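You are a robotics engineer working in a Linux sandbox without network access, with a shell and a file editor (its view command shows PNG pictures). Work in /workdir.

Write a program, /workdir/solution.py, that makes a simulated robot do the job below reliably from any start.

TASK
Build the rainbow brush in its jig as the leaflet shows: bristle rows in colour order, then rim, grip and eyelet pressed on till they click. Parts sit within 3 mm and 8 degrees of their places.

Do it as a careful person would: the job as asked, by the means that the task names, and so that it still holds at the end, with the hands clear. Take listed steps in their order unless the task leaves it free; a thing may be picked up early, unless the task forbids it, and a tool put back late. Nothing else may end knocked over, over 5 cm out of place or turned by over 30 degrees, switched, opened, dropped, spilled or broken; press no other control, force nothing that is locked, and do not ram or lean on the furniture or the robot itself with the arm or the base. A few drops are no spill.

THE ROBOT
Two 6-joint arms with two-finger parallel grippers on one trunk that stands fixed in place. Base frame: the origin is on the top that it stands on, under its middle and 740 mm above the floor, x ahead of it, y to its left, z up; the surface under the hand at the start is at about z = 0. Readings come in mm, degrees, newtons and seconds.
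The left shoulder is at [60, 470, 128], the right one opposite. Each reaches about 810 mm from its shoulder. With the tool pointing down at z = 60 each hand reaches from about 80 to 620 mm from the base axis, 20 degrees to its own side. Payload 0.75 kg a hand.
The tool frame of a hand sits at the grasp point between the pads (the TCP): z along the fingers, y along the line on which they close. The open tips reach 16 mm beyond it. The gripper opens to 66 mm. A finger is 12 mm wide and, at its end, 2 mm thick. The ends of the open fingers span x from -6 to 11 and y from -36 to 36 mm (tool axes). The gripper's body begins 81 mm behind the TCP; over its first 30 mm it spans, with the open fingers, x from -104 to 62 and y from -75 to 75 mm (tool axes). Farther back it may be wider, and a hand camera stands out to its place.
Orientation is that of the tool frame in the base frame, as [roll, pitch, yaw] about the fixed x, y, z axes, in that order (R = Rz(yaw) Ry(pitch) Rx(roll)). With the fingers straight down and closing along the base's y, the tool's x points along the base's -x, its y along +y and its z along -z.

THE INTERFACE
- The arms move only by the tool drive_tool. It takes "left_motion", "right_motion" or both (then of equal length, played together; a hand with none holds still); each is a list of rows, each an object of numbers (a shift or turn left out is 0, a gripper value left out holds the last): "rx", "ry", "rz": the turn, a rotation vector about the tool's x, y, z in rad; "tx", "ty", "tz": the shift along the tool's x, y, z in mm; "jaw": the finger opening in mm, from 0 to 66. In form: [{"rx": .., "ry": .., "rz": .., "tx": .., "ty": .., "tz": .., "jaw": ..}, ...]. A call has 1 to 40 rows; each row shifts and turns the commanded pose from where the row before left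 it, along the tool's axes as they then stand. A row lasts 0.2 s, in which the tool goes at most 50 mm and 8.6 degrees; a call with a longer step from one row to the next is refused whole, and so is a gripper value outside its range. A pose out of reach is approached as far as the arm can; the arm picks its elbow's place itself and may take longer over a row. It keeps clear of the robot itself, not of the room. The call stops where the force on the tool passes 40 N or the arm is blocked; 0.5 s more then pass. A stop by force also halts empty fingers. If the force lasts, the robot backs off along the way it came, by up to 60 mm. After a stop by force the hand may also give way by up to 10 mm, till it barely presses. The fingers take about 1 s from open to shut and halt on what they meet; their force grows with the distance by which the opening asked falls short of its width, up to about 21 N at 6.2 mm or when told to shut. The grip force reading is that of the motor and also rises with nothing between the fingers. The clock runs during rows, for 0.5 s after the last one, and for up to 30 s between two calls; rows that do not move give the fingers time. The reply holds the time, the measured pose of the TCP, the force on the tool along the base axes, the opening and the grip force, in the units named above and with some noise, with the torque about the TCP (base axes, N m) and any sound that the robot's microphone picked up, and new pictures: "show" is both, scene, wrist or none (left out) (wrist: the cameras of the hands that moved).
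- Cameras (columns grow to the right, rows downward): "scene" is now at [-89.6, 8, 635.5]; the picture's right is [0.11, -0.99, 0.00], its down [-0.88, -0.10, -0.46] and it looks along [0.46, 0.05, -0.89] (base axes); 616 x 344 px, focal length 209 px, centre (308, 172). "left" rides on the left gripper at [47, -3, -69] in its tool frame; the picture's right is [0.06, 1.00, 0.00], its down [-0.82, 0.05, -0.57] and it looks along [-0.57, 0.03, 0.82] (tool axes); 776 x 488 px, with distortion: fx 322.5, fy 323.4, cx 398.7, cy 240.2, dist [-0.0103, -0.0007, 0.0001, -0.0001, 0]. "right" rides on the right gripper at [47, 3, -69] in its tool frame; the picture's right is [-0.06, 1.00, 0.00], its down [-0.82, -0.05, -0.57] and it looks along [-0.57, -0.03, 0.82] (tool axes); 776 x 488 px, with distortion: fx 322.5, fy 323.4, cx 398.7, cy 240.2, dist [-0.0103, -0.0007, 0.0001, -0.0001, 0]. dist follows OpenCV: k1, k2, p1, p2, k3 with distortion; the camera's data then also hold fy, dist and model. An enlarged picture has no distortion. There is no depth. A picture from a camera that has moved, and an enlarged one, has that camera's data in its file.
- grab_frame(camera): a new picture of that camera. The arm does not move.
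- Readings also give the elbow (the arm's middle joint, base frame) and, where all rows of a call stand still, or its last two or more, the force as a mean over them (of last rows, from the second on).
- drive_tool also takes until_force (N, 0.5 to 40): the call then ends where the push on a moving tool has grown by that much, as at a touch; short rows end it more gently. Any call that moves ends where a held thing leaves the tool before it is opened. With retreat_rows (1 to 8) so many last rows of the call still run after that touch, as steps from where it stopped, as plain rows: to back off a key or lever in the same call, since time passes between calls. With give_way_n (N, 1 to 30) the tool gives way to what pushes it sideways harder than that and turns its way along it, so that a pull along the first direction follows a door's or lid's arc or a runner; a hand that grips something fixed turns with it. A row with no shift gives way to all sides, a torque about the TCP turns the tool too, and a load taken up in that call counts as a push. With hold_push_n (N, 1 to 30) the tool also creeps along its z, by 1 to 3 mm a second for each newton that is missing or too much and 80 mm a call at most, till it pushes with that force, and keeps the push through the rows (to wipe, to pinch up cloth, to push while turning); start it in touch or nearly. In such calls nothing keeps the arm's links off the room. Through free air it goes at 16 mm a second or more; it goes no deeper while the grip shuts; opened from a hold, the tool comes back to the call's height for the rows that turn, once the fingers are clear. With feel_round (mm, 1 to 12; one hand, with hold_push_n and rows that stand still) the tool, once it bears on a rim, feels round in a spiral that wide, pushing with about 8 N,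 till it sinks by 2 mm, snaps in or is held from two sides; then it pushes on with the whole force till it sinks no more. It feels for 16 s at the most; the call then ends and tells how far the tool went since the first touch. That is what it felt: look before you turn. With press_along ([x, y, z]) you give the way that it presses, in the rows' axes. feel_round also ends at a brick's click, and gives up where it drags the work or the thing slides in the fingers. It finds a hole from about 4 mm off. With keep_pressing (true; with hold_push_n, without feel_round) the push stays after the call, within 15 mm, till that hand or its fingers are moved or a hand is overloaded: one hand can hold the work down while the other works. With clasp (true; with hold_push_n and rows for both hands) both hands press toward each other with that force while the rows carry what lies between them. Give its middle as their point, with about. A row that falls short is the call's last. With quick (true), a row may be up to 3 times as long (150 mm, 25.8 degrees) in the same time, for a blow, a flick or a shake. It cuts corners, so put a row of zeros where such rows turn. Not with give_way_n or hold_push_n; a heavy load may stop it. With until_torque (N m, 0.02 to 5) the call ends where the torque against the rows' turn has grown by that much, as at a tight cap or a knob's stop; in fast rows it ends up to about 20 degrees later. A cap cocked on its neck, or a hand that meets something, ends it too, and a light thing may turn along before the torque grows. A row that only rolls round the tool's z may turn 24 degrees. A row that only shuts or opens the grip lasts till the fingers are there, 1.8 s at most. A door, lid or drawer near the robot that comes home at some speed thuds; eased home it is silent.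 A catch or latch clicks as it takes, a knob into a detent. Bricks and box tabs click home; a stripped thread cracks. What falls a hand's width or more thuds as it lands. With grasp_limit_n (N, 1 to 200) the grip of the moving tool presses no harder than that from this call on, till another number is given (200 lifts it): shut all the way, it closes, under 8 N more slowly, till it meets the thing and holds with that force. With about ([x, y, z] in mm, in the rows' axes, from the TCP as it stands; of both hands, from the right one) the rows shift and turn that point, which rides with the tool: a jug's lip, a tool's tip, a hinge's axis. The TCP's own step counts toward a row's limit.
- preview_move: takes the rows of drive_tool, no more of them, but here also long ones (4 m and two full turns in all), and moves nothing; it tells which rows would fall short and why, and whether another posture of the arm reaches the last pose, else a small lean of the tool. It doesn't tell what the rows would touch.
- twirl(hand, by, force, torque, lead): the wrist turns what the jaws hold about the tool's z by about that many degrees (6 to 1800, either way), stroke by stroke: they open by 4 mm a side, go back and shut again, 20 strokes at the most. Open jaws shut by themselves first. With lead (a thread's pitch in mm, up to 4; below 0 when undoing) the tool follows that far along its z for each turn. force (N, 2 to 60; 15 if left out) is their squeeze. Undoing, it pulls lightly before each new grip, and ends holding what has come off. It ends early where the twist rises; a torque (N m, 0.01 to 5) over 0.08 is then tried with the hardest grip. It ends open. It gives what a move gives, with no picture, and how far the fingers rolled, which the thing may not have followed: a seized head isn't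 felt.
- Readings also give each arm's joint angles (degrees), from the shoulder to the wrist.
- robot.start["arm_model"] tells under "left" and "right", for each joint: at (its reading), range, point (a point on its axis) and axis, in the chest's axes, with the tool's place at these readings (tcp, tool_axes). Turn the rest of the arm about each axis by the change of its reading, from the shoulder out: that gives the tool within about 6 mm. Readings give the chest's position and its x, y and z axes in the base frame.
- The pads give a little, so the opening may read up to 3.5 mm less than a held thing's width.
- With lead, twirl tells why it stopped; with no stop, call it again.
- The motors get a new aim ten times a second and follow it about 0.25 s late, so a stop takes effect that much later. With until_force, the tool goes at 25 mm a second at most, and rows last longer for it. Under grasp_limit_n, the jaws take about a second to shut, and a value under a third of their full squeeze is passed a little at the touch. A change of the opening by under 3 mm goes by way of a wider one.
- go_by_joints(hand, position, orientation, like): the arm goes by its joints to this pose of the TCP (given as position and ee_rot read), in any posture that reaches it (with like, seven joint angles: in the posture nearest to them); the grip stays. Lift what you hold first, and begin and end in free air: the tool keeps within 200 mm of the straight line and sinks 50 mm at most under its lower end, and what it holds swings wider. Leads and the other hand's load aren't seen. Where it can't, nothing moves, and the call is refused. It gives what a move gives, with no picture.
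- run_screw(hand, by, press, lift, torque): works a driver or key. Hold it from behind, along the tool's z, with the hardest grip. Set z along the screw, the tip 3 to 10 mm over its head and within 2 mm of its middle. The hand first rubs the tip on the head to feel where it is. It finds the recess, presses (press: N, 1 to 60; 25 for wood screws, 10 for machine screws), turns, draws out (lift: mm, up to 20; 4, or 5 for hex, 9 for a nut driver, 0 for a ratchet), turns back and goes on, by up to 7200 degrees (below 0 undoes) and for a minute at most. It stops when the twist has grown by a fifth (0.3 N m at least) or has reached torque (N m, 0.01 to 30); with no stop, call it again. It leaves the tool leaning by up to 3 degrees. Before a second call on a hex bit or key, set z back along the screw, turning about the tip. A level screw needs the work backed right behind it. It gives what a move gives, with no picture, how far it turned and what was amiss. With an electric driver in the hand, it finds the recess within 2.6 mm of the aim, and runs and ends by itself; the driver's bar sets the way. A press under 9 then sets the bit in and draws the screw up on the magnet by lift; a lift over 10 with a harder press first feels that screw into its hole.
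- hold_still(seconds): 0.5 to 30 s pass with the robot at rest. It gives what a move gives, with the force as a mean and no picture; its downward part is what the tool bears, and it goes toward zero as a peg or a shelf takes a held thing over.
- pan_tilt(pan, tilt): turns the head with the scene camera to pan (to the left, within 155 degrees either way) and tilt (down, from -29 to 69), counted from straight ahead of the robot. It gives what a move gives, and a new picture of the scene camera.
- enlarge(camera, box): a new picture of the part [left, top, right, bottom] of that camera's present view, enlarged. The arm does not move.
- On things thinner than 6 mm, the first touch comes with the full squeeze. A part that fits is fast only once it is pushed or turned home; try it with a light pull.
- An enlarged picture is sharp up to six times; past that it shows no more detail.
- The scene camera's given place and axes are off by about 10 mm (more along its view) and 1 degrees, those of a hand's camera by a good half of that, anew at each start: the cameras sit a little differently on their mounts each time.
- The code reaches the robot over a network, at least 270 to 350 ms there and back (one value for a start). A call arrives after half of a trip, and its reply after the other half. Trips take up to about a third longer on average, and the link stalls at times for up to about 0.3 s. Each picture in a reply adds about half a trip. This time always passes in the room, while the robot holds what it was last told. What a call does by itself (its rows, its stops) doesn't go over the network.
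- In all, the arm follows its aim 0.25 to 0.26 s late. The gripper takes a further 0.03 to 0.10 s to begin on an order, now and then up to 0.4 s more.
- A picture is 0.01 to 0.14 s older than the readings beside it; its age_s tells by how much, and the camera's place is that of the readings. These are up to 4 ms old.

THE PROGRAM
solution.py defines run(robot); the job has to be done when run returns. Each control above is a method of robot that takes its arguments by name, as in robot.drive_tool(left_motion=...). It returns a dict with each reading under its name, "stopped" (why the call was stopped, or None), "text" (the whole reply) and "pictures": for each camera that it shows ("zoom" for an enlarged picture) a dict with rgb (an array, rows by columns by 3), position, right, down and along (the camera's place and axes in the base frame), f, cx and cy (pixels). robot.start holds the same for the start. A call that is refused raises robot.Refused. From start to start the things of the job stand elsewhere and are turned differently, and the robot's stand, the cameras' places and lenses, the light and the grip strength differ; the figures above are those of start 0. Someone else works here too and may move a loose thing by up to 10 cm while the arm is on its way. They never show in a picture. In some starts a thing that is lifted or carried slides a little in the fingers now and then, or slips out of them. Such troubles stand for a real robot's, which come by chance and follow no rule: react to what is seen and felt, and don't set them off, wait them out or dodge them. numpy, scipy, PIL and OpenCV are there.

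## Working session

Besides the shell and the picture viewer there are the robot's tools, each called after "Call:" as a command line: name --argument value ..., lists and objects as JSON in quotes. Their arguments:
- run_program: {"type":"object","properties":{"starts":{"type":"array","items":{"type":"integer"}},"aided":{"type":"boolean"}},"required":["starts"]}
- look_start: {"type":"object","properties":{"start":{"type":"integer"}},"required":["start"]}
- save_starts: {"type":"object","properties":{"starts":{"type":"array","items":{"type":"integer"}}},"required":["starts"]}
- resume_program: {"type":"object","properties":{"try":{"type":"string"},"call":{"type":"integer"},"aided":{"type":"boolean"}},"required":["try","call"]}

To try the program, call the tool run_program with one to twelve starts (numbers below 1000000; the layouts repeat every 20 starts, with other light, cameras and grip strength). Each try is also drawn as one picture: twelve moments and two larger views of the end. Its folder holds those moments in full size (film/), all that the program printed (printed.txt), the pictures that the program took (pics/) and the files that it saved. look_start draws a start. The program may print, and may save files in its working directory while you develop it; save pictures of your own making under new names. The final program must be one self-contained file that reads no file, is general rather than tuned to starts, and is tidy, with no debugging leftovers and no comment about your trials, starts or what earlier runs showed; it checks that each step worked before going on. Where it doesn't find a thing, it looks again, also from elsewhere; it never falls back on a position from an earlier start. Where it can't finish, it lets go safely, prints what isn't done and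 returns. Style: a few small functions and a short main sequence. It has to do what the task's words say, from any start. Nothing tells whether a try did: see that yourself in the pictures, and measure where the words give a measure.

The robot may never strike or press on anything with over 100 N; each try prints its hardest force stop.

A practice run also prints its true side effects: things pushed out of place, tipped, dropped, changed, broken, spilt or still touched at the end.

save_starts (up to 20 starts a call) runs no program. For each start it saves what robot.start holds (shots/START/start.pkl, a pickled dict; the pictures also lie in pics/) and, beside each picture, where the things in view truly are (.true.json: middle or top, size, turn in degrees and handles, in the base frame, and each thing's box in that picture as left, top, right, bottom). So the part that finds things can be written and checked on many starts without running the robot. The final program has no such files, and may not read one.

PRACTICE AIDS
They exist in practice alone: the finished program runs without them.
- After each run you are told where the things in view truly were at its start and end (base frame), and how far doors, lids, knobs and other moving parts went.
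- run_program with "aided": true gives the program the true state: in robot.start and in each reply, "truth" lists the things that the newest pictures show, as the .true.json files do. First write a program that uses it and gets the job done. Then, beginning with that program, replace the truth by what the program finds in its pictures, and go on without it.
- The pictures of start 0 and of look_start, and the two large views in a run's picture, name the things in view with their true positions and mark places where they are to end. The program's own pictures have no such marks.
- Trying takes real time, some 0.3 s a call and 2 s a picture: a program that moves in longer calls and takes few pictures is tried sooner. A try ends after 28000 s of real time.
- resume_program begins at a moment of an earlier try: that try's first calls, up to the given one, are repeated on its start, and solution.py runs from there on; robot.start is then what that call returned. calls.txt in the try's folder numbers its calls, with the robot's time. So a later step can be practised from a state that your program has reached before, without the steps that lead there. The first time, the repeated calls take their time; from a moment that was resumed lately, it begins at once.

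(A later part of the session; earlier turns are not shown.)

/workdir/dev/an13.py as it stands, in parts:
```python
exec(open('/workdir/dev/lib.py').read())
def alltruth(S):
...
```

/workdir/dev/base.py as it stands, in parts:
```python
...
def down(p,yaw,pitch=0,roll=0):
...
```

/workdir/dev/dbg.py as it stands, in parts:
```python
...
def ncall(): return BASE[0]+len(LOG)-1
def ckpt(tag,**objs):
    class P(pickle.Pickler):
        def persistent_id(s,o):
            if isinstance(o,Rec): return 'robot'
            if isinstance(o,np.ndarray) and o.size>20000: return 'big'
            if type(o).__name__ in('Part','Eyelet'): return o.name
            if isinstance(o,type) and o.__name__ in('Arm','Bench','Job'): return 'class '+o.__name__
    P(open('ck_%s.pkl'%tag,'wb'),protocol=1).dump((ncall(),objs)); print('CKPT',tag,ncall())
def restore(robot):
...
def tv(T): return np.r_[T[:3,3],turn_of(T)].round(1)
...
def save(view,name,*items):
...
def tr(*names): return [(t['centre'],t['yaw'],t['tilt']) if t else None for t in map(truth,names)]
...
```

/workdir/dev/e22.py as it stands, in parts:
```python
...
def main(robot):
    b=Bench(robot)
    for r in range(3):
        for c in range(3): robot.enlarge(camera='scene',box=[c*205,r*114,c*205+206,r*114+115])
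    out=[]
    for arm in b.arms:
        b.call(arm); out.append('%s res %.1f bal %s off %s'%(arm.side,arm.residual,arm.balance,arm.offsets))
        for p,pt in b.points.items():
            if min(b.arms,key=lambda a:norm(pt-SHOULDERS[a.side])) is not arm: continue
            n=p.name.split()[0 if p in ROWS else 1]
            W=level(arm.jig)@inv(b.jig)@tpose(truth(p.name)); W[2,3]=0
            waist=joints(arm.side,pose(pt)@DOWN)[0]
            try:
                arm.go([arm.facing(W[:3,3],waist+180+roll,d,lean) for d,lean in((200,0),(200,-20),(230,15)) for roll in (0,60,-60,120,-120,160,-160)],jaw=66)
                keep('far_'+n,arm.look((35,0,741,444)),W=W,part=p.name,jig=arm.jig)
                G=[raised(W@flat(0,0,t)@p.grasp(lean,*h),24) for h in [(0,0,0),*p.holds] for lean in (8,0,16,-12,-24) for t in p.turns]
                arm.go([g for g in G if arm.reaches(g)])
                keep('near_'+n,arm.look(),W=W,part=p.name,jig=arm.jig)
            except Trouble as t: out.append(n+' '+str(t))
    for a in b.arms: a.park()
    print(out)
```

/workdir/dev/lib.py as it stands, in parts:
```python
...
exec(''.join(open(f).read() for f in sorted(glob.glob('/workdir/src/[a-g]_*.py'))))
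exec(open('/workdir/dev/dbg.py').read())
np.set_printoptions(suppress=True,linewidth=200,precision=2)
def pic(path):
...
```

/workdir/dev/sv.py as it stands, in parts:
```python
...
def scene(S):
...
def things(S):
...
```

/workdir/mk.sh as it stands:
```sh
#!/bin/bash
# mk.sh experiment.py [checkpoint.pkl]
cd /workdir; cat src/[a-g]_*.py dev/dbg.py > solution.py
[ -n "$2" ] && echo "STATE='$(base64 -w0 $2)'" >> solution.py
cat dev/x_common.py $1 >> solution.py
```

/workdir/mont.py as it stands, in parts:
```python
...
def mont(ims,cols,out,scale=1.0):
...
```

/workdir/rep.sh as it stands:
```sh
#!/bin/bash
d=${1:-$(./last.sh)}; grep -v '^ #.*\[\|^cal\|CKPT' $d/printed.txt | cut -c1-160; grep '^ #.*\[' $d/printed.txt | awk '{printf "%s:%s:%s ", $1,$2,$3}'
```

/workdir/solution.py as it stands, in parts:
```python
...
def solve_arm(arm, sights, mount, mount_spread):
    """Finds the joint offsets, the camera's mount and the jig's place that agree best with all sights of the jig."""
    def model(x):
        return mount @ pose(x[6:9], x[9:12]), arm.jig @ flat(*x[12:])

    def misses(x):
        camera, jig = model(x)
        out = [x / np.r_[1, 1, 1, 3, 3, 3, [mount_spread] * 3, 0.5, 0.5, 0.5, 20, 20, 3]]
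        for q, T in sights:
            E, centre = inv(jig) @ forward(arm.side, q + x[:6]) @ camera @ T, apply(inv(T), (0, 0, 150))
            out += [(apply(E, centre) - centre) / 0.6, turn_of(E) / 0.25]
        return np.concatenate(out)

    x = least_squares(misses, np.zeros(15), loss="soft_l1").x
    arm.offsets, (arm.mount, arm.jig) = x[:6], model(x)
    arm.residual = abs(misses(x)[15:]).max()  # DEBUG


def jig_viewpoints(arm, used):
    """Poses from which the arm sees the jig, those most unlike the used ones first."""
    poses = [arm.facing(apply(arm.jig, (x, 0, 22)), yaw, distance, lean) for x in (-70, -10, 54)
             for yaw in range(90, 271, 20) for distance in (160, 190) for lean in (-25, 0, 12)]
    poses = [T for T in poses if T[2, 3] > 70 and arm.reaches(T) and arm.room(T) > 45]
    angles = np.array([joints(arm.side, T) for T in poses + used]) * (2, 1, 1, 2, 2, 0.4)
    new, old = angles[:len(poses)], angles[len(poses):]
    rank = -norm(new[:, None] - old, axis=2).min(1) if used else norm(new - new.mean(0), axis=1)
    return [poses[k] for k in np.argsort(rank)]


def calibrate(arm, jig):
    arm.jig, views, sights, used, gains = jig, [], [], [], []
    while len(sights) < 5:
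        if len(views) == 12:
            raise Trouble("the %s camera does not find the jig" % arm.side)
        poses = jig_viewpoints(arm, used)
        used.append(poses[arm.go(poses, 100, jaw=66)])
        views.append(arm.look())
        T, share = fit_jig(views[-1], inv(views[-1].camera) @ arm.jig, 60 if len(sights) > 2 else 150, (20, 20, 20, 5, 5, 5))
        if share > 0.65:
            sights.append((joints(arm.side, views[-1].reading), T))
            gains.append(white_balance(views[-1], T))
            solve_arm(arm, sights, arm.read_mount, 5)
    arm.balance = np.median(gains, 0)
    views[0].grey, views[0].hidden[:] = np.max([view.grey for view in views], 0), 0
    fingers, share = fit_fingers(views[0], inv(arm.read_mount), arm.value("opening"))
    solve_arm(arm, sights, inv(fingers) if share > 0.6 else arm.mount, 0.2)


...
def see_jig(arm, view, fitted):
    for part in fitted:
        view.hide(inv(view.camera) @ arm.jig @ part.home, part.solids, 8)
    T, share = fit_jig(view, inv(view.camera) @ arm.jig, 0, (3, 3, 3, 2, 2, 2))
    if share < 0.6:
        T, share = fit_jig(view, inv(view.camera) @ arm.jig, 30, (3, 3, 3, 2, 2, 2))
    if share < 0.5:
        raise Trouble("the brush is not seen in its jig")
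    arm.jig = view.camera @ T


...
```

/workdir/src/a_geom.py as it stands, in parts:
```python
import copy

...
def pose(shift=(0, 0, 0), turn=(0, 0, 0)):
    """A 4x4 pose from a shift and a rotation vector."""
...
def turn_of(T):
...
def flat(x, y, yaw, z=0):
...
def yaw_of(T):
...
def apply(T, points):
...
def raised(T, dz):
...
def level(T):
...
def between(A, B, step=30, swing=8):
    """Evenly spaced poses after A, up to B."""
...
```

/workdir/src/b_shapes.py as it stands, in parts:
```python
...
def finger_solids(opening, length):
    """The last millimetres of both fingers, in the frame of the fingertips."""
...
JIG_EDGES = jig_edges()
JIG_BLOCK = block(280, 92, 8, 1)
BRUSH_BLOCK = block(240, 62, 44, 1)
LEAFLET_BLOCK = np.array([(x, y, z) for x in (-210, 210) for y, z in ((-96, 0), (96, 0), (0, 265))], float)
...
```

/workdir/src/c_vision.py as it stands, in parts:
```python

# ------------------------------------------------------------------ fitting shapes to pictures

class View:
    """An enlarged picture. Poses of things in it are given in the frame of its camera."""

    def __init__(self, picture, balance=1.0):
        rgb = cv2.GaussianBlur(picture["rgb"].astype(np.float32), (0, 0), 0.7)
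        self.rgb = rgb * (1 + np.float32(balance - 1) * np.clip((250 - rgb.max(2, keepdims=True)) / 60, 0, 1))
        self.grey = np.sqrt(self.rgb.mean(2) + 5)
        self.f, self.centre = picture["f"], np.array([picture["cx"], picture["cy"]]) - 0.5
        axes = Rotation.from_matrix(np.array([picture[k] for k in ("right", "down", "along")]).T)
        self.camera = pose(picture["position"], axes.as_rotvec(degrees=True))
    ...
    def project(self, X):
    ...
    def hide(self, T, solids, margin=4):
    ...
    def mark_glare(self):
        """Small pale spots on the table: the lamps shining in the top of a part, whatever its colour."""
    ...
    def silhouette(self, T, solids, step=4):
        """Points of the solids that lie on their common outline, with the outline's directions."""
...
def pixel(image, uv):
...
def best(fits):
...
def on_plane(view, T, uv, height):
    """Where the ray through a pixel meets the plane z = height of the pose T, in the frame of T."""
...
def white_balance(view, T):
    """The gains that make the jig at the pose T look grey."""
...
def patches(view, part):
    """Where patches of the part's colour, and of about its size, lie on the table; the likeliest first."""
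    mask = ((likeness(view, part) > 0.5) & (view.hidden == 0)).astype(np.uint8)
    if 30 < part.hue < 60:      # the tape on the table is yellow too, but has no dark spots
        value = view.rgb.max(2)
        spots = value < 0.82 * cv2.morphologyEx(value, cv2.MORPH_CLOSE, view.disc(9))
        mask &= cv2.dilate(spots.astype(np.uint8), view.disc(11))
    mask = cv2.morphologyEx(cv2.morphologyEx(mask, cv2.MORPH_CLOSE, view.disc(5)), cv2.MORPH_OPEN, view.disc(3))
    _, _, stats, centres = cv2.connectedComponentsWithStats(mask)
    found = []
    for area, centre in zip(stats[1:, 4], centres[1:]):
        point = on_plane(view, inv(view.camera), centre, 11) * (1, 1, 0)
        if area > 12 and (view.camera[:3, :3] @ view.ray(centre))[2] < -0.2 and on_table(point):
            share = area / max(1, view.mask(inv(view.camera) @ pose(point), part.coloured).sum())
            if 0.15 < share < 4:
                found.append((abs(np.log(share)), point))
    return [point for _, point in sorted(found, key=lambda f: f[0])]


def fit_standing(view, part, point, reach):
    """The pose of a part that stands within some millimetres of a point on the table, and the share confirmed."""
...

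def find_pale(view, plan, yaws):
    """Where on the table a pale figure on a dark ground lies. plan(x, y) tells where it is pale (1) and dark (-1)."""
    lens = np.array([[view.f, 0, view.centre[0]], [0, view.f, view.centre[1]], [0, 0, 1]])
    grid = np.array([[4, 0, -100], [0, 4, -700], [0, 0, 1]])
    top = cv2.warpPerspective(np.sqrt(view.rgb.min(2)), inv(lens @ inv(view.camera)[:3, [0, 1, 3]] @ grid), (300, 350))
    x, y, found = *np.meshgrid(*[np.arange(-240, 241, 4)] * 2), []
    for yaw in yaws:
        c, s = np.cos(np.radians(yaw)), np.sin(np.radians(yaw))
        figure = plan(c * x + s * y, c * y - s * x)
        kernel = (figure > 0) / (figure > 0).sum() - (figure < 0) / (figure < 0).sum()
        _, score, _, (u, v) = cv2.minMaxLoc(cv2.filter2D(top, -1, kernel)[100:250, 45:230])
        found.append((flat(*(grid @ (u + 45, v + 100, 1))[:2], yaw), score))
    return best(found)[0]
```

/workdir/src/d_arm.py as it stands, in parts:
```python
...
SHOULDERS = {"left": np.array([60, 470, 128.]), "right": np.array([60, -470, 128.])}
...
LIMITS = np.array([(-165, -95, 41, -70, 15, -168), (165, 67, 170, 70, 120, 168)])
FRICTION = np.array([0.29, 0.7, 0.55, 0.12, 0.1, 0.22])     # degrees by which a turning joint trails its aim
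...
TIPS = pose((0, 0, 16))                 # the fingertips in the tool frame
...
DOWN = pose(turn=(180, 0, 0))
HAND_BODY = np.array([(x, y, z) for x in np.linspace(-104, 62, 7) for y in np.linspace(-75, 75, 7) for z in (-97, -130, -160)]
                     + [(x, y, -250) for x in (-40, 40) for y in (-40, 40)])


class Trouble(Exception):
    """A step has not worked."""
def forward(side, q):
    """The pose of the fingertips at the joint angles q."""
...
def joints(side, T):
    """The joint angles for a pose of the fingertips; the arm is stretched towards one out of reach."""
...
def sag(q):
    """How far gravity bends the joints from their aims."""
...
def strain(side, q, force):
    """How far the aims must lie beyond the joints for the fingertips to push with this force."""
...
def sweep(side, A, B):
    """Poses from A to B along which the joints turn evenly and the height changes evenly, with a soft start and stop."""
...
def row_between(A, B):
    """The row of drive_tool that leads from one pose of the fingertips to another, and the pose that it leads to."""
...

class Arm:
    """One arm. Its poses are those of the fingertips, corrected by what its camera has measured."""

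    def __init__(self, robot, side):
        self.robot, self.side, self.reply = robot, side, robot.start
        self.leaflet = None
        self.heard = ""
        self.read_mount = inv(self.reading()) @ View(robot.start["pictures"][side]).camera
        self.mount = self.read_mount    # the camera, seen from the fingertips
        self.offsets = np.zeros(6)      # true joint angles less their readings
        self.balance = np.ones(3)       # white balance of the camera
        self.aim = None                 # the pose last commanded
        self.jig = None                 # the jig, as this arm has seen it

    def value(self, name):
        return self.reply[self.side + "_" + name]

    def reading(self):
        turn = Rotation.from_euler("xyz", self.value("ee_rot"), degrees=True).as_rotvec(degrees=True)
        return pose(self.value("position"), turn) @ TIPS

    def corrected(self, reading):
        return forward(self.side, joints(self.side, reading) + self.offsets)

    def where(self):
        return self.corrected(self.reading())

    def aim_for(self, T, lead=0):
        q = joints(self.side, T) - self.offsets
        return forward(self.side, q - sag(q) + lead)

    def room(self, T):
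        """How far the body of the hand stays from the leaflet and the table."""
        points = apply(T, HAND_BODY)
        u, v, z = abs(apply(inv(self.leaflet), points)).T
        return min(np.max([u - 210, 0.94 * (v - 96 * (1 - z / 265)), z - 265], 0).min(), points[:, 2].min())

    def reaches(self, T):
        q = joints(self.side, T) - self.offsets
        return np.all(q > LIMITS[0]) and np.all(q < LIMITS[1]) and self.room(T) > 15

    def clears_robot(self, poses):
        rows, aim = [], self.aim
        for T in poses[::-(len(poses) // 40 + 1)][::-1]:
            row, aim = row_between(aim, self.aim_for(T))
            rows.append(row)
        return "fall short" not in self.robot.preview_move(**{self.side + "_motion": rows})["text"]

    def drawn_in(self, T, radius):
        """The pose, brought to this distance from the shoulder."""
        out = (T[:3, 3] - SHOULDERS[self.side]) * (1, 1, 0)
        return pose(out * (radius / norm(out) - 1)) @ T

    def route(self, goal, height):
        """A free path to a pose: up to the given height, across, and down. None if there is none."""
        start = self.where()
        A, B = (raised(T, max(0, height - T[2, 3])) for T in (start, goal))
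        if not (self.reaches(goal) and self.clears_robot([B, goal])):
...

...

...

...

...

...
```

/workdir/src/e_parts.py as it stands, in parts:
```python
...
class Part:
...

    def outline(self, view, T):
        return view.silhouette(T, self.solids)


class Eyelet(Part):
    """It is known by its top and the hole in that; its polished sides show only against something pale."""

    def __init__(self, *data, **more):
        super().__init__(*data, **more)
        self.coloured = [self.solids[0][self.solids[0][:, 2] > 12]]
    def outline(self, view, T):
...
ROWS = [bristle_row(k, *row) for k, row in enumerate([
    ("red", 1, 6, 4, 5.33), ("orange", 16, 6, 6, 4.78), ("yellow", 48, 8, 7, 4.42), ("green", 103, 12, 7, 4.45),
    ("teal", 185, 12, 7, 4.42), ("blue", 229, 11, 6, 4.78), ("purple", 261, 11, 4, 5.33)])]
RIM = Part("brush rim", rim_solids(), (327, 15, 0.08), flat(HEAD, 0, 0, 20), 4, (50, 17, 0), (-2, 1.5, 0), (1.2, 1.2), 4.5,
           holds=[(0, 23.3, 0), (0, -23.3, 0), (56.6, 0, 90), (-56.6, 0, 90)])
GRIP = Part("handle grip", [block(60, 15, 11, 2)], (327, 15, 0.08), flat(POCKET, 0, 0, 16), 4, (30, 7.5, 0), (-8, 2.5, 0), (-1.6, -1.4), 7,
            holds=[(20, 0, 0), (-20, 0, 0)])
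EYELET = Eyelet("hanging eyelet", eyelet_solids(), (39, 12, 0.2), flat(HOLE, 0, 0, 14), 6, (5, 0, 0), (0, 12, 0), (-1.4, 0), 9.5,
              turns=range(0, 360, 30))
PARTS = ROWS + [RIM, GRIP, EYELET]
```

```bash
cd /workdir && cp -r src old/src_ctx2 && python3 - <<'E'
s=open('src/d_arm.py').read()
old=s[s.index("class Arm:"):]
new='''class Arm:
    """One arm. Its poses are those of the fingertips, corrected by what its camera has measured."""

    def __init__(self, robot, side):
        self.robot, self.side, self.reply = robot, side, robot.start
        self.read_mount = inv(self.reading()) @ View(robot.start["pictures"][side]).camera
        self.mount = self.read_mount    # the camera, seen from the fingertips
        self.offsets = np.zeros(6)      # true joint angles less their readings
        self.balance = 1                # white balance of the camera
        self.measured = False           # whether these three have been found
        self.aim = None                 # the pose last commanded
        self.jig = None                 # the jig, as this arm has seen it
        self.leaflet = None             # seen from the jig
        self.part = self.held = None    # what the fingers hold, and its pose seen from their tips
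        self.heard = ""

    def value(self, name):
        return self.reply[self.side + "_" + name]

    def reading(self):
        turn = Rotation.from_euler("xyz", self.value("ee_rot"), degrees=True).as_rotvec(degrees=True)
        return pose(self.value("position"), turn) @ TIPS

    def corrected(self, reading):
        return forward(self.side, joints(self.side, reading) + self.offsets)

    def where(self):
        return self.corrected(self.reading())

    def aim_for(self, T, lead=0):
        q = joints(self.side, T) - self.offsets
        return forward(self.side, q - sag(q) + lead)

    def room(self, T):
        """How far the hand stays from the leaflet, and its body from the table."""
        u, v, z = abs(apply(inv(level(self.jig) @ self.leaflet) @ T, HAND_POINTS)).T
        return min(np.max([u - 210, 0.94 * (v - 96 * (1 - z / 265)), z - 265], 0).min(), apply(T, HAND_BODY)[:, 2].min())

    def reaches(self, T):
        q = joints(self.side, T) - self.offsets
        return np.all(q > LIMITS[0]) and np.all(q < LIMITS[1]) and self.room(T) > 15

    def preview(self, poses):
        rows, aim = [], self.aim
        for T in poses[::-(len(poses) // 40 + 1)][::-1]:
            row, aim = row_between(aim, self.aim_for(T))
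            rows.append(row)
        return self.robot.preview_move(**{self.side + "_motion": rows})["text"]

    def can_be_at(self, T):
        if not self.reaches(T):
            return False
        verdict = self.preview([T])
        return "fall short" not in verdict or "another posture of the arm reaches" in verdict

    def drawn_in(self, T, radius):
        """The pose, brought to this distance from the shoulder."""
        out = (T[:3, 3] - SHOULDERS[self.side]) * (1, 1, 0)
        return pose(out * (radius / norm(out) - 1)) @ T

    def route(self, goal, height, below=0):
        """A free path to a pose: up to the given height, across, and down, with room to go on below. None if there is none."""
        if not (self.reaches(goal) and self.can_be_at(raised(goal, -below))):
            return None
        start = self.where()
        A, B = (raised(T, max(0, height - T[2, 3])) for T in (start, goal))
        for radius in (None, 400, 320, 240):
            stops = [A, B] if radius is None else [A, self.drawn_in(A, radius), self.drawn_in(B, radius), B]
            path = between(start, A, 15) + sum((sweep(self.side, *leg) for leg in zip(stops, stops[1:])), [])
            path += between(B, goal, 12)
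            if min(map(self.room, path)) > min(14, self.room(start) - 2):
                if "fall short" not in self.preview(path + [raised(goal, -below)]):
                    return path
        return None

    def try_going(self, goals, height=65, below=0, **options):
        """Goes to the first of the poses to which there is a free path. Tells which that is, or gives None."""
        for k, goal in enumerate(goals):
            path = self.route(goal, height, below)
            if path:
                self.follow(path, **options)
                return k
        return None

    def go(self, goals, *ways, **options):
        k = self.try_going(goals, *ways, **options)
        if k is None:
            raise Trouble("there is no free path for the %s arm" % self.side)
        return k

    def swing(self, T):
        """Goes by the joints, through free air. After this the commanded pose is known exactly."""
        aim = self.aim_for(T)
        tool = aim @ inv(TIPS)
        self.reply = self.robot.go_by_joints(
            hand=self.side, position=tool[:3, 3].tolist(), like=self.value("joint angles"),
            orientation=Rotation.from_matrix(tool[:3, :3]).as_euler("xyz", degrees=True).tolist())
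        self.aim = self.reading() if self.reply["stopped"] else aim

    def send(self, rows, **options):
        """One call of drive_tool. Tells why it was stopped, if it was."""
        self.reply = self.robot.drive_tool(**{self.side + "_motion": rows}, **options)
        self.heard += self.reply.get("heard") or ""
        if self.reply["stopped"]:
            self.aim = self.reading()
        return self.reply["stopped"]

    def drive(self, aims, jaw=None):
        """Commands one row for each of these poses."""
        rows = []
        for goal in aims:
            for aim in between(self.aim, goal, 45, 8.3):
                row, self.aim = row_between(self.aim, aim)
                rows.append(row)
        if jaw is not None:
            rows[0]["jaw"] = float(jaw)
        for k in range(0, len(rows), 40):
            if self.send(rows[k:k + 40]):
                raise Trouble("the %s arm was %s" % (self.side, self.reply["stopped"]))

    def follow(self, poses, forces=None, **options):
        """Goes through the poses, with each joint's aim ahead of it by its friction and by the force to push with."""
        aims, last = [], joints(self.side, self.where())
        for k, T in enumerate(poses):
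            q = joints(self.side, T)
            lead = FRICTION * np.clip((q - last) / 0.05, -1, 1)
            aims.append(self.aim_for(T, lead if forces is None else lead + strain(self.side, q, forces[k])))
            last = q
        self.drive(aims + aims[-1:] * 2, **options)
        if norm((self.where() - poses[-1])[:3, 3]) > 15:
            raise Trouble("the %s arm does not get where it is sent" % self.side)

    def move(self, T, step=10, **options):
        self.follow(between(self.where(), T, step, 4), **options)

    def rise(self, dz, **options):
        self.move(raised(self.where(), dz), **options)

    def grip(self, opening):
        self.drive([self.aim], np.clip(opening, 0, 66))

    def park(self):
        out = np.sign(SHOULDERS[self.side][1])
        parked = flat(233, 570 * out, 180 + 30 * out, 300) @ DOWN
        if self.aim is None:
            self.swing(parked)
        elif norm((self.where() - parked)[:3, 3]) > 40 and self.try_going([parked], 75) is None:
            self.go([parked], 160)

    def look(self, box=(104, 0, 676, 360)):
        """An enlarged picture of the hand camera, with the fingers marked as hiding things."""
        view = View(self.robot.enlarge(camera=self.side, box=list(box))["pictures"]["zoom"], self.balance)
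        view.reading = view.camera @ inv(self.read_mount)
        view.camera = self.corrected(view.reading) @ self.mount
        view.hide(inv(self.mount), finger_solids(self.value("opening"), 60))
        return view

    def facing(self, point, yaw, distance, lean=0):
        """The pose from which the camera looks at a point."""
        T = flat(0, 0, yaw) @ DOWN @ pose(turn=(0, lean, 0))
        return pose(point - apply(T @ self.mount, (0, -0.15 * distance, distance))) @ T

    def views_of(self, point, distance):
        """Pictures of a place on the table, each from another side."""
        ahead = joints(self.side, pose(point) @ DOWN)[0] + 180
        for rolls in ((0, 40, -40), (80, 120, 155), (-80, -120, -155)):
            poses = [self.facing(point, ahead + roll, distance + more, lean)
                     for more, lean in ((0, 0), (0, -20), (30, 15)) for roll in rolls]
            if self.try_going(poses, jaw=66) is not None:
                yield self.look((35, 0, 741, 444))
'''
s=s.replace(old,new)
s=s.replace('''                     + [(x, y, -250) for x in (-40, 40) for y in (-40, 40)])
''','''                     + [(x, y, -250) for x in (-40, 40) for y in (-40, 40)])
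HAND_POINTS = np.vstack([HAND_BODY, *finger_solids(40, 60)])
''')
open('src/d_arm.py','w').write(s)

s=open('src/c_vision.py').read()
old=s[s.index("def find_pale("):]
s=s.replace(old,'''def from_above(view, image):
    """The picture laid out on the table, in the cells of MAP."""
    lens = np.array([[view.f, 0, view.centre[0]], [0, view.f, view.centre[1]], [0, 0, 1]])
    return cv2.warpPerspective(image, inv(lens @ inv(view.camera)[:3, [0, 1, 3]] @ MAP), (300, 350))


def find_pale(view, plan, yaws):
    """Where in front of the robot a pale figure lies. plan(x, y) tells where it is pale (1) and the ground dark (-1)."""
    top = from_above(view, np.sqrt(view.rgb.min(2)))
    x, y, found = *np.meshgrid(*[np.arange(-240, 241, 4)] * 2), []
    for yaw in yaws:
        c, s = np.cos(np.radians(yaw)), np.sin(np.radians(yaw))
        figure = plan(c * x + s * y, c * y - s * x)
        kernel = (figure > 0) / (figure > 0).sum() - (figure < 0) / (figure < 0).sum()
        _, score, _, (u, v) = cv2.minMaxLoc(cv2.filter2D(top, -1, kernel)[100:250, 45:230])
        found.append((flat(*(MAP @ (u + 45, v + 100, 1))[:2], yaw), score))
    return best(found)[0]


def clutter(view):
    """The cells of MAP in which there is anything but bare table or mat."""
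    steps = cv2.morphologyEx(np.log(view.rgb + 25), cv2.MORPH_GRADIENT, np.ones((3, 3)))
    return from_above(view, steps.max(2)) > 0.16
''')
s=s.replace('''
class View:''','''
MAP = np.array([[4, 0, -100], [0, 4, -700], [0, 0, 1]])     # from the cells of a map to the table


class View:''')
open('src/c_vision.py','w').write(s)

s=open('src/e_parts.py').read()
s=s.replace('''    def outline(self, view, T):
        return view.silhouette(T, self.solids)
''','''    def outline(self, view, T):
        return view.silhouette(T, self.solids)

    def seated(self):
        """What is still seen of the part when it is home."""
        rest, surface = copy.copy(self), self.depth - 0.3 if self in ROWS + [GRIP] else 0
        rest.solids, rest.coloured = ([np.maximum(solid, (-99, -99, surface)) for solid in s] for s in (self.solids, self.coloured))
        return rest
''').replace("6, (5, 0, 0), (0, 12, 0), (-1.4, 0), 9.5,","6, (0, 0, 0), (0, 0, 0), (0, 0), 9.5,")
open('src/e_parts.py','w').write(s)
E
cat > src/f_bench.py <<'E'

# ------------------------------------------------------------------ measuring an arm against the jig

def solve_arm(arm, sights, mount, mount_spread):
    """Finds the joint offsets, the camera's mount and the jig's place that agree best with all sights of the jig."""
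    def model(x):
        return mount @ pose(x[6:9], x[9:12]), arm.jig @ flat(*x[12:])

    def misses(x):
        camera, jig = model(x)
        out = [x / np.r_[1, 1, 1, 3, 3, 3, [mount_spread] * 3, 0.5, 0.5, 0.5, 20, 20, 3]]
        for q, T in sights:
            E, centre = inv(jig) @ forward(arm.side, q + x[:6]) @ camera @ T, apply(inv(T), (0, 0, 150))
            out += [(apply(E, centre) - centre) / 0.6, turn_of(E) / 0.25]
        return np.concatenate(out)

    x = least_squares(misses, np.zeros(15), loss="soft_l1").x
    arm.offsets, (arm.mount, arm.jig) = x[:6], model(x)
    arm.residual = abs(misses(x)[15:]).max()  # DEBUG


def jig_viewpoints(arm, used):
    """Poses from which the arm sees the jig, those most unlike the used ones first."""
    poses = [arm.facing(apply(arm.jig, (x, 0, 22)), yaw, distance, lean) for x in (-70, -10, 54)
             for yaw in range(90, 271, 20) for distance in (160, 190) for lean in (-25, 0, 12)]
    poses = [T for T in poses if T[2, 3] > 70 and arm.reaches(T) and arm.room(T) > 45]
    if not poses:
        return []
    angles = np.array([joints(arm.side, T) for T in poses + used]) * (2, 1, 1, 2, 2, 0.4)
    new, old = angles[:len(poses)], angles[len(poses):]
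    rank = -norm(new[:, None] - old, axis=2).min(1) if used else norm(new - new.mean(0), axis=1)
    return [poses[k] for k in np.argsort(rank)]


def hide_fitted(view, jig, fitted):
    for part in fitted:
        view.hide(inv(view.camera) @ jig @ part.home, part.solids, 8)


def calibrate(arm, fitted):
    views, sights, used, gains = [], [], [], []
    while len(sights) < 5:
        if len(views) == 12:
            raise Trouble("the %s camera does not find the jig" % arm.side)
        poses = jig_viewpoints(arm, used)
        used.append(poses[arm.go(poses, 100, jaw=66)])
        views.append(arm.look())
        T, share = fit_jig(views[-1], inv(views[-1].camera) @ arm.jig, 60 if len(sights) > 2 else 150, (20, 20, 20, 5, 5, 5))
        if share > 0.65:
            sights.append((joints(arm.side, views[-1].reading), T))
            gains.append(white_balance(views[-1], T))
            solve_arm(arm, sights, arm.read_mount, 5)
    views[0].grey, views[0].hidden[:] = np.max([view.grey for view in views], 0), 0
    fingers, share = fit_fingers(views[0], inv(arm.read_mount), arm.value("opening"))
    solve_arm(arm, sights, inv(fingers) if share > 0.6 else arm.mount, 0.2)
    arm.balance, arm.measured = np.median(gains, 0), True
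    print("cal", arm.side, len(views), "res %.1f" % arm.residual, arm.offsets)  # DEBUG


# ------------------------------------------------------------------ the table

class Bench:
    """The two arms, and what the head's camera has told about the table."""

    def __init__(self, robot):
        self.robot, self.arms = robot, [Arm(robot, side) for side in SHOULDERS]
        self.eye, self.balance = None, 1        # the head's camera: its corrected pose and its white balance
        self.jig = self.leaflet = self.clutter = None
        self.leads = {}                         # for each loose part, the points where it may be
        self.fitted = []

    def park(self, but=None):
        for arm in self.arms:
            if arm is not but:
                arm.park()

    def call(self, arm):
        """Gets an arm ready for work and the other one out of its way."""
        self.park(but=arm)
        if not arm.measured:
            calibrate(arm, self.fitted)
        arm.swing(arm.where())

    def frame_for(self, arm):
        """Leads from the head's idea of the table to that of an arm."""
        return level(arm.jig) @ inv(self.jig)

    def overview(self):
        """A sharp picture of all that the head sees, put together from nine enlarged ones."""
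        tiles = [self.robot.enlarge(camera="scene", box=[u, v, u + 206, v + 115])["pictures"]["zoom"]
                 for v in (0, 114, 228) for u in (0, 205, 410)]
        first = tiles[0]
        rgb = np.zeros(np.multiply(first["rgb"].shape, (3, 3, 1)), np.uint8)
        for tile in tiles:
            k = first["f"] / tile["f"]
            place = np.array([[k, 0, first["cx"] - k * tile["cx"]], [0, k, first["cy"] - k * tile["cy"]]])
            cv2.warpAffine(np.array(tile["rgb"], np.uint8), place, rgb.shape[1::-1], rgb, borderMode=cv2.BORDER_TRANSPARENT)
        return dict(first, rgb=rgb)

    def set_up(self):
        """Finds the jig, the leaflet and the parts."""
        self.park()
        for pan, tilt in ((0, 64), (20, 60), (-20, 60), (0, 52)):
            frame = View(self.robot.pan_tilt(pan=pan, tilt=tilt)["pictures"]["scene"])
            picture = self.overview()
            view = View(picture)
            rough = inv(view.camera) @ find_pale(frame, jig_plan, range(-180, 0, 5))
            T, share = best(fit_jig(view, rough @ flat(0, 0, turn), 24, (20, 20, 20, 1, 1, 3)) for turn in (0, 180))
            if share > 0.6:
                break
        else:
            raise Trouble("the brush is not seen in its jig")
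        self.jig = flat(*on_plane(view, inv(view.camera), view.project(T[:3, 3]), 0)[:2], yaw_of(view.camera @ T))
        self.balance = white_balance(view, T)
        self.eye = frame.camera = self.jig @ inv(T)
        self.leaflet = find_pale(frame, leaflet_plan, range(-130, -50, 2))
        for arm in self.arms:
            arm.jig, arm.leaflet = self.jig, inv(self.jig) @ self.leaflet
        self.survey(picture)

    def prepare(self, view, frame):
        """Readies a picture for the search for loose parts."""
        view.mark_glare()
        view.hide(inv(view.camera) @ frame @ self.jig, [JIG_BLOCK, BRUSH_BLOCK], 2)
        view.hide(inv(view.camera) @ frame @ self.leaflet, [LEAFLET_BLOCK], 8)
        return view

    def survey(self, picture=None):
        """Finds out anew where the loose parts may be, and where the table is bare."""
        self.park()
        frame = View(self.robot.grab_frame(camera="scene")["pictures"]["scene"])
        view = View(picture or self.overview(), self.balance)
        frame.camera = view.camera = self.eye
        self.clutter = clutter(frame)
        self.prepare(view, np.eye(4))
        for part in sorted(set(PARTS) - set(self.fitted), key=lambda part: -part.size.max()):
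            fits = sightings(view, part)
            self.leads[part] = [T[:3, 3] for T, _ in fits]
            if fits and fits[0][1] > 0.3 and part is not ROWS[2]:
                view.hide(inv(view.camera) @ fits[0][0], part.solids, 2)
        print("survey", ncall(), {p.name[:5]: (self.leads[p][0][:2].round().tolist(), len(self.leads[p])) if self.leads[p] else None for p in PARTS if p not in self.fitted})  # DEBUG

    def is_bare(self, part, T):
        """Whether a part can stand here, with room for the fingers."""
        x, y = (np.linspace(-size / 2 - 20, size / 2 + 20, int(size / 3) + 14) for size in part.size[:2])
        points = apply(T, np.array(np.meshgrid(x, y, 0)).reshape(3, -1).T) * (1, 1, 0) + (0, 0, 1)
        return not pixel(self.clutter, (points @ inv(MAP).T)[:, :2]).any()


def sightings(view, part):
    """Poses at which the part may stand, each with its score; the likeliest first."""
    fits = []
    for misfit, point in patches(view, part)[:10]:
        T, share = fit_standing(view, part, point, 14)
        fits.append((T if share > 0.3 else pose(point), share - 0.2 * misfit))
    return sorted(fits, key=lambda fit: -fit[1])
E
python3 - <<'E'
s=open('/workdir/src/c_vision.py').read()
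s=s.replace("    return [point for _, point in sorted(found, key=lambda f: f[0])]","    return sorted(found, key=lambda f: f[0])").replace("Where patches of the part's colour, and of about its size, lie on the table; the likeliest first.","Patches of the part's colour: how badly the size of each agrees with it, and where it lies on the table.")
open('/workdir/src/c_vision.py','w').write(s)
E
cat > src/g_work.py <<'E'

# ------------------------------------------------------------------ finding and taking a part

def leads(part, bench, doubted):
    """Points where a part may be: the last known one, then those of a new survey, then what the hand cameras see."""
    def fresh(points):
        return [point for point in points if all(norm(point - other) > 15 for other in doubted)]

    yield from bench.leads[part][:1]
    bench.survey()
    yield from (fresh(bench.leads[part]) or bench.leads[part])[:3]
    for arm in bench.arms:
        bench.call(arm)
        out = np.sign(SHOULDERS[arm.side][1])
        for x, y in ((500, 330), (250, 330), (250, 100), (500, 100), (30, 160), (-60, 330)):
            bench.call(arm)
            for view in islice(arm.views_of(np.array([x, y * out, 0.]), 280), 1):
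                fits = sightings(bench.prepare(view, bench.frame_for(arm)), part)
                yield from fresh([apply(inv(bench.frame_for(arm)), T[:3, 3]) for T, score in fits if score > 0.2])[:2]


def arms_for(part, point, bench):
    """The arms that may get to a point; one that can also fit the part comes first."""
    def distance(arm):
        return norm((point - SHOULDERS[arm.side])[:2])

    arms = sorted((arm for arm in bench.arms if distance(arm) < 680), key=distance)
    return sorted(arms, key=lambda arm: distance(arm) > 570 or not fitting_ways(arm, part))


def find(arm, part, point, bench):
    """Looks for a part at a point, from up to two sides. Gives its pose, or None."""
    point = apply(bench.frame_for(arm), point)
    for view in islice(arm.views_of(point, 190), 2):
        view.mark_glare()
        place, share = fit_standing(view, part, point, 22)
        if share > 0.45:
            return place
    return None


def see_standing(arm, part, guess):
    """The pose of a part that stands close under the hand."""
    view = arm.look()
    view.mark_glare()
    guesses = [inv(view.camera) @ guess @ flat(0, 0, yaw) for yaw in range(-16, 17, 4)]
    T, share = fit_part(view, part, guesses, 60, (5, 5, 3, 0.5, 0.5, 5))
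    if share < 0.6:
        raise Trouble("the %s is not where it was" % part.name)
    return level(view.camera @ T)


def width_in(part, grasp):
    """How wide the part is between the fingers."""
    points = apply(inv(grasp), np.vstack(part.solids))
    return np.ptp(points[abs(points[:, 1]) < 35 if part is not RIM or not grasp[:2, 3].any() else norm(points[:, :2], axis=1) < 12, 1])


def pick(arm, part, place, grasp):
    """Takes a part from above it."""
    width = width_in(part, grasp)
    for _ in range(4):
        place = see_standing(arm, part, place)
        off = inv(place @ grasp) @ arm.where()
        if norm((arm.where() - place @ grasp)[:2, 3]) < 2.5 and norm(turn_of(off)) < 3 and norm(off[:3, 3]) < 24:
            break
        arm.move(raised(place @ grasp, 18))
    arm.grip(width + 14)
    arm.move(place @ grasp, 6)
    held = inv(arm.where()) @ place
    arm.grip(0)
    print("  shut", ncall(), "width %.1f" % width, arm.value("opening"), tv(held @ grasp))  # DEBUG
    if not -5 < arm.value("opening") - width < 3:
        raise Trouble("the fingers have missed the " + part.name)
    arm.part, arm.held = part, pose((0, -(held @ grasp)[1, 3], 0)) @ held


def take(arm, part, place, grasps):
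    """Takes a part with the first of the grasps that the arm can get to. Tells which that is, or gives None."""
    for k, grasp in enumerate(grasps):
        places = sorted((place @ flat(0, 0, turn) for turn in part.turns), key=lambda T: abs(joints(arm.side, T @ grasp)[5]))
        chosen = arm.try_going([raised(T @ grasp, 24) for T in places], below=28)
        if chosen is not None:
            pick(arm, part, places[chosen], grasp)
            return k
    return None


# ------------------------------------------------------------------ carrying a part

def see_held(arm, view, shape):
    """Measures how the part sits in the fingers, where it may have slid."""
    T, share = fit_part(view, shape, [inv(arm.mount) @ arm.held], 16, (3, 3, 3, 3, 3, 3))
    if share < 0.6:
        guesses = [inv(arm.mount) @ pose((0, 0, dz), (0, turn, 0)) @ arm.held for turn in range(-30, 31, 10) for dz in (0, 6)]
        T, share = best([(T, share), fit_part(view, shape, guesses, 50, (5, 5, 5, 4, 8, 4))])
    if share < 0.5:
        raise Trouble("the %s is not in the fingers as it should be" % shape.name)
    arm.held = arm.mount @ T


def carry(arm, places):
    """Carries the held part above the brush's height to the first of the poses that it can get to. Tells which that is."""
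    height = 52 - apply(DOWN @ arm.held, np.vstack(arm.part.solids))[:, 2].min()
    return arm.go([T @ inv(arm.held) for T in places], height, 10)


def let_go(arm):
    arm.move(arm.where())
    arm.grip(arm.value("opening") + 14)
    arm.part = arm.held = None
    arm.rise(30)


def set_down(arm, bench):
    """Puts the held part on a bare spot from which an arm can take it for fitting."""
    part, frame = arm.part, bench.frame_for(arm)
    ways = [(other, way[1]) for other in bench.arms for way in fitting_ways(other, part)[:1]]
    here = apply(inv(frame), arm.where()[:3, 3])

    def suits(T):
        return arm.reaches(raised(frame @ T, 40) @ inv(arm.held)) and bench.is_bare(part, T) and any(
            all(other.reaches(T @ flat(x, y, 0, 40) @ grasp) for x in (-20, 20) for y in (-20, 20)) for other, grasp in ways)

    spots = [np.array([x, y, 0]) for x in range(90, 520, 20) for y in range(-340, 341, 20) if np.hypot(x, y) > 170]
    spots.sort(key=lambda spot: norm(spot - here) + 1.5 * norm(spot - bench.jig[:3, 3]))
    places = list(islice((T for spot in spots for yaw in range(0, 360, 30) if suits(T := flat(*spot[:2], yaw))), 24))
    place = places[carry(arm, [raised(frame @ T, 10) for T in places])]
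    see_held(arm, arm.look(), part)
    arm.move(raised(frame @ place, -1) @ inv(arm.held), 4)
    let_go(arm)
    bench.leads[part] = [place[:3, 3]]
    print("  set down", ncall(), tv(place), tr(part.name))  # DEBUG


# ------------------------------------------------------------------ fitting a part

def entering(part, home, offset, tilt=1):
    """The pose of a part whose leading point lies at this offset from the mouth of its seat."""
    return home @ pose(part.lead + (0, 0, part.depth) + offset, part.tilt * tilt) @ pose(-part.lead)


def fitting_ways(arm, part):
    """The (home, grasp) pairs with which this arm can fit the part, best first."""
    ways = []
    for lean in (8, 0, 16, 24):
        for turn in (0,) if part in ROWS else part.turns:
            home, grasp = part.home @ flat(0, 0, turn), part.grasp(lean)
            poses = [arm.jig @ home @ grasp] + [entering(part, arm.jig @ home, (0, 0, dz)) @ grasp for dz in (0, 28)]
            if all(arm.reaches(T) for T in poses):
                ways.append((abs(joints(arm.side, poses[0])[5]) // 60, len(ways), home, grasp))
    return [way[2:] for way in sorted(ways)]


def see_jig(arm, view, fitted):
    hide_fitted(view, arm.jig, fitted)
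    T, share = fit_jig(view, inv(view.camera) @ arm.jig, 0, (3, 3, 3, 2, 2, 2))
    if share < 0.6:
        T, share = best([(T, share), fit_jig(view, inv(view.camera) @ arm.jig, 30, (3, 3, 3, 2, 2, 2))])
    if share < 0.5:
        raise Trouble("the brush is not seen in its jig")
    arm.jig = view.camera @ T


class Fitting:
    """The way of the held part into its seat."""

    def __init__(self, arm, home, fitted):
        self.arm, self.part, self.home, self.fitted = arm, arm.part, home, fitted

    def hand(self, offset, dz, tilt=1):
        return entering(self.part, self.arm.jig @ self.home, offset + np.array([0, 0, dz]), tilt) @ inv(self.arm.held)

    def lead(self):
        """Where the leading point is, from the mouth of the seat."""
        place = inv(self.arm.jig @ self.home) @ self.arm.where() @ self.arm.held
        return apply(place, self.part.lead) - self.part.lead - (0, 0, self.part.depth)

    def look(self, shape):
        view = self.arm.look()
        see_held(self.arm, view, shape)
        view.hide(inv(self.arm.mount) @ self.arm.held, shape.solids)
        see_jig(self.arm, view, self.fitted)

    def line_up(self):
        self.look(self.part)
        for dz in (6, 4, 4, 4):
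            self.arm.move(self.hand(self.part.slack, dz), 6)
            self.look(self.part)
            print("  hover", ncall(), self.lead() - self.part.slack, "held", tv(DOWN @ self.arm.held))  # DEBUG
            if norm((self.lead() - self.part.slack)[:2]) < 1.5:
                break

    def tilt_in(self):
        """Sets the leading edge into the seat, pushes it to the wall, and levels the part on the way down."""
        arm, slack = self.arm, self.part.slack
        push, steps = -(arm.jig @ self.home)[:3, :3] @ np.sign(slack), np.linspace(0, 1, 5)[1:]
        arm.move(self.hand(slack, -1.5), 3)
        print("  dip", self.lead(), arm.value("force"))  # DEBUG
        arm.follow([self.hand(slack / 2, -2.5), self.hand(0, -3), self.hand(0, -4)], [push, push * 1.8, push * 1.8])
        print("  push", self.lead(), arm.value("force"))  # DEBUG
        arm.follow([self.hand(0, -4 - (self.part.depth - 3) * s, 1 - s) for s in steps], [push * 1.8 * (1 - s) for s in steps])
        print("  level", self.lead(), arm.value("force"), arm.heard, tr(self.part.name, "brush body"))  # DEBUG

    def press(self):
        """Presses harder and harder, till the part clicks."""
        for force in (5, 10, 15, 20):
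            if not self.clicked():
                self.arm.follow([self.hand(0, -self.part.depth, 0)], [np.array([0, 0, -force])])
                print("  press", force, self.lead(), self.arm.value("force"), self.arm.heard, tr(self.part.name))  # DEBUG

    def feel_in(self):
        """Feels for the hole in a small spiral and pushes the part home."""
        self.arm.move(self.hand(0, 2), 3)
        print("  over", self.lead(), tr(self.part.name, "brush body"))  # DEBUG
        self.arm.send([{}] * 5, hold_push_n=15, feel_round=4, press_along=(-self.arm.where()[2, :3]).tolist())
        self.arm.aim = self.arm.reading()
        print("  felt", self.lead(), self.arm.heard, tr(self.part.name, "brush body"))  # DEBUG

    def clicked(self):
        return "snap" in self.arm.heard or "click" in self.arm.heard

    def attempt(self):
        """Tells whether the part has gone home."""
        self.line_up()
        self.arm.heard = ""
        if self.part is EYELET:
            self.feel_in()
            return self.clicked()
        self.tilt_in()
        if self.part in ROWS:
            self.look(self.part.seated())
            print("  seen", self.lead())  # DEBUG
            return self.lead()[2] < 2.5 - self.part.depth
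        if self.lead()[2] < -1:
            self.press()
        return self.clicked()

    def do(self):
        carry(self.arm, [entering(self.part, self.arm.jig @ self.home, self.part.slack + (0, 0, 26))])
        for _ in range(4):
            if self.attempt():
                return let_go(self.arm)
            print("  MISS", self.part.name, ncall())  # DEBUG
            self.arm.move(self.arm.where())
            self.arm.rise(14 - self.lead()[2], step=5)
        raise Trouble("the %s does not go into its seat" % self.part.name)


def is_home(arm, part, fitted):
    """Looks whether a part that has just been let go sits in its place."""
    arm.grip(66)
    view = arm.look()
    bare = copy.copy(view)
    bare.hidden = view.hidden.copy()
    see_jig(arm, bare, fitted + [part])
    T, share = fit_part(view, part.seated(), [inv(view.camera) @ arm.jig @ part.home], 16, (2, 2, 2, 2, 2, 2))
    off = inv(arm.jig @ part.home) @ view.camera @ T
    print("  home?", ncall(), "%.2f" % share, tv(off), tr(part.name, "brush body"))  # DEBUG
    return True


# ------------------------------------------------------------------ the job

def fetch(part, bench, doubted):
    """Finds a part and takes it. Gives the arm, and the home for the part as it is held, if that arm can fit it so."""
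    for point in leads(part, bench, doubted):
        for arm in arms_for(part, point, bench):
            bench.call(arm)
            place = find(arm, part, point, bench)
            if place is None:
                break
            bench.leads[part] = []
            doubted.append(point)
            ways = [way for way in fitting_ways(arm, part)[:6] if arm.can_be_at(arm.jig @ way[0] @ way[1])]
            chosen = take(arm, part, place, [grasp for _, grasp in ways])
            if chosen is not None:
                return arm, ways[chosen][0]
            grasps = [part.grasp(lean, *hold) for lean in (0, 12, -12, 24, -24) for hold in [(0, 0, 0), *part.holds]]
            if take(arm, part, place, grasps) is not None:
                return arm, None
    raise Trouble("the %s is not found where an arm can take it" % part.name)


def make_safe(bench):
    """Gets the hands free and into the clear."""
    for arm in bench.arms:
        if arm.aim is None:
            continue
        arm.send([{}] * 3)
        if arm.part and arm.value("opening") > 3:
            arm.rise(15)
            set_down(arm, bench)
        elif arm.where()[2, 3] < 60:
            let_go(arm)
        arm.part = None


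def install(part, bench):
    """Tells whether the part has been fitted."""
    doubted = []
    for _ in range(7):
        try:
            arm, home = fetch(part, bench, doubted)
            if home is None:
                set_down(arm, bench)
                continue
            Fitting(arm, home, bench.fitted).do()
            if is_home(arm, part, bench.fitted):
                return True
        except Trouble as trouble:
            print("%s: %s" % (part.name, trouble))
            print("  TROUBLE", ncall(), tr(part.name))  # DEBUG
            make_safe(bench)
    return False


def build(bench):
    for part in PARTS[len(bench.fitted):]:
        print("==", part.name, ncall()); ckpt(part.name.split()[0 if part in ROWS else 1], b=bench)  # DEBUG
        if not install(part, bench):
            break
        bench.fitted.append(part)
    bench.park()
E
sed -i 's/^import copy$/import copy\nfrom itertools import islice/' src/a_geom.py
cat > dev/x_common.py <<'E'
P={p.name.split()[0 if 'row' in p.name else 1]:p for p in PARTS}
_fp,_fj,_ff=fit_part,fit_jig,fit_fingers
def small(v): return v.f>500 and v.camera[2,3]>450
def fit_part(v,p,*a,**k):
    T,sh=_fp(v,p,*a,**k)
    if not small(v): save(v,'p',(T,p)); print(' #%d'%ncall(),p.name.split()[0],'%.2f'%sh,tv(v.camera@T))
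    return T,sh
def fit_jig(v,*a,**k):
    T,sh=_fj(v,*a,**k); save(v,'j',(T,JIG_EDGES[0])); print(' #%d'%ncall(),'jig %.2f'%sh,tv(v.camera@T)); return T,sh
def fit_fingers(v,G,o):
    T,sh=_ff(v,G,o); print(' fingers %.2f'%sh,tv(inv(G)@T)); return T,sh
E
cat > dev/e23.py <<'E'
def main(robot):
    if 'STATE' in globals(): b=restore(robot)['b']
    else: b=Bench(robot); b.set_up()
    build(b); say('fitted',len(b.fitted),'calls',ncall())
E
python3 - <<'E'
s=open('/workdir/dev/dbg.py').read()
s=s.replace("LOG=[]\n","""LOG=[]
say=print; _LOGF=[]
def print(*a,**k):
    if not _LOGF: _LOGF.append(open('detail.txt','w'))
    say(*a,**k,file=_LOGF[0],flush=True)
    t=' '.join(map(str,a))
    if any(w in t for w in('MISS','TROUBLE','set down',': the',': there')) or t.startswith('  #') and 'heard: snap' not in t: say(t[:230])
""").replace("            if isinstance(o,np.ndarray) and o.size>20000: return 'big'\n","            if isinstance(o,np.ndarray) and o.size>200000: return 'big'\n").replace("protocol=1","protocol=4")
open('/workdir/dev/dbg.py','w').write(s)
s=open('/workdir/dev/lib.py').read()
s=s.replace("np.set_printoptions","del print\nnp.set_printoptions")
open('/workdir/dev/lib.py','w').write(s)
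E
sed -i 's/printed.txt/detail.txt/g; s/\\|^cal//' rep.sh; ./mk.sh dev/e23.py; python3 -c "import solution"; python3 - <<'E'
exec(open('/workdir/dev/lib.py').read())
for p in PARTS: print(p.name,[round(width_in(p,p.grasp(8,*h)),1) for h in [(0,0,0),*p.holds]])
import mont
ims=[]
for S in (102,107,111,113):
    d=glob.glob('/workdir/runs/0[23]*_start%d'%S)[0]; v=View(pic(sorted(glob.glob(d+'/pics/*scene.png'))[-1]))
    im=from_above(v,v.rgb)[...,::-1].astype(np.uint8).copy(); im[clutter(v)]=(0,0,255); ims.append(im[:,:220])
mont.mont(ims,4,'v/m.png',1.5)
E
```

```text
red bristle row [np.float64(29.0), np.float64(9.0)]
orange bristle row [np.float64(37.0), np.float64(9.0)]
yellow bristle row [np.float64(42.0), np.float64(9.0)]
green bristle row [np.float64(44.0), np.float64(9.0)]
teal bristle row [np.float64(42.0), np.float64(9.0)]
blue bristle row [np.float64(37.0), np.float64(9.0)]
purple bristle row [np.float64(29.0), np.float64(9.0)]
brush rim [np.float64(58.0), np.float64(11.4), np.float64(11.4), np.float64(13.4), np.float64(13.4)]
handle grip [np.float64(15.0), np.float64(15.0), np.float64(15.0)]
hanging eyelet [np.float64(18.0)]
```

View /workdir/v/m.png

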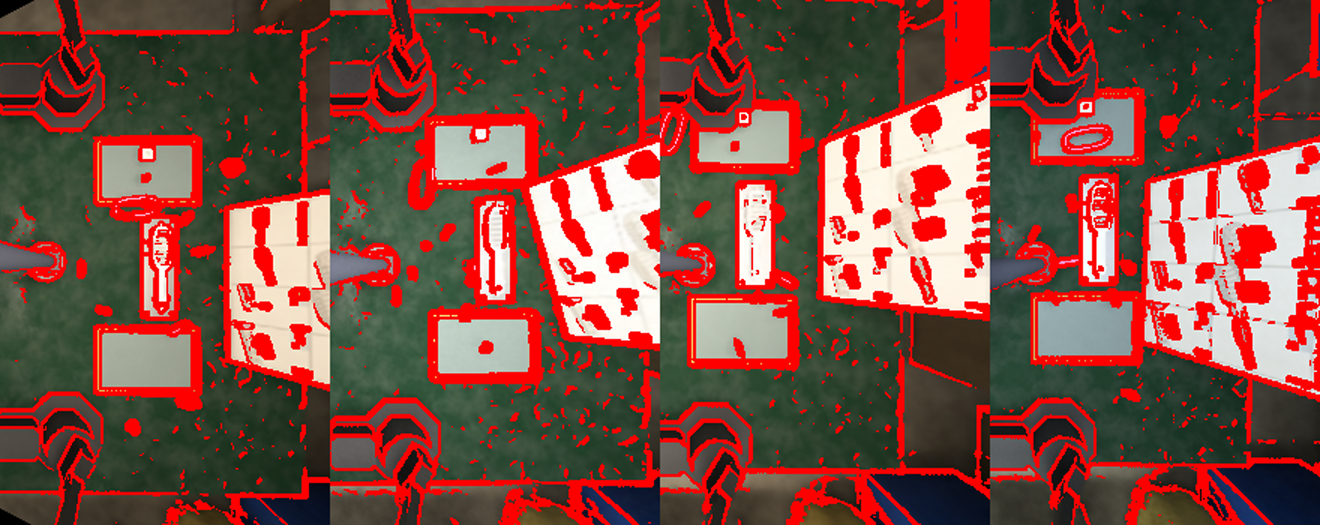

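```bash
cd /workdir && sed -i 's/np.log(view.rgb + 25), cv2.MORPH_GRADIENT/np.log(view.rgb + 90), cv2.MORPH_GRADIENT/; s/steps.max(2)) > 0.16/steps.max(2)) > 0.125/' src/c_vision.py && python3 - <<'E'
exec(open('/workdir/dev/lib.py').read())
for S in (102,107,111,113):
    d=glob.glob('/workdir/runs/0[23]*_start%d'%S)[0]; v=View(pic(sorted(glob.glob(d+'/pics/*scene.png'))[-1]))
    c=clutter(v).astype(np.uint8); n,l,st,_=cv2.connectedComponentsWithStats(c[85:265,45:150]); print(S,sorted(st[1:,4].tolist()))
E
./mk.sh dev/e23.py
```

```text
102 [1, 1, 2, 2, 4, 5, 7, 9, 18, 21, 29, 31, 31, 41, 60, 76, 91, 1266, 2661]
107 [1, 1, 2, 6, 9, 23, 32, 33, 46, 64, 74, 75, 79, 81, 1273, 1569, 1823]
111 [1, 1, 1, 1, 1, 2, 2, 2, 2, 2, 3, 3, 3, 5, 5, 6, 8, 11, 11, 13, 14, 15, 21, 23, 40, 49, 77, 82, 87, 97, 169, 552, 831, 978, 1260]
113 [1, 1, 2, 2, 2, 6, 6, 9, 11, 50, 59, 91, 143, 166, 171, 209, 327, 424, 460, 1334, 1980]
```

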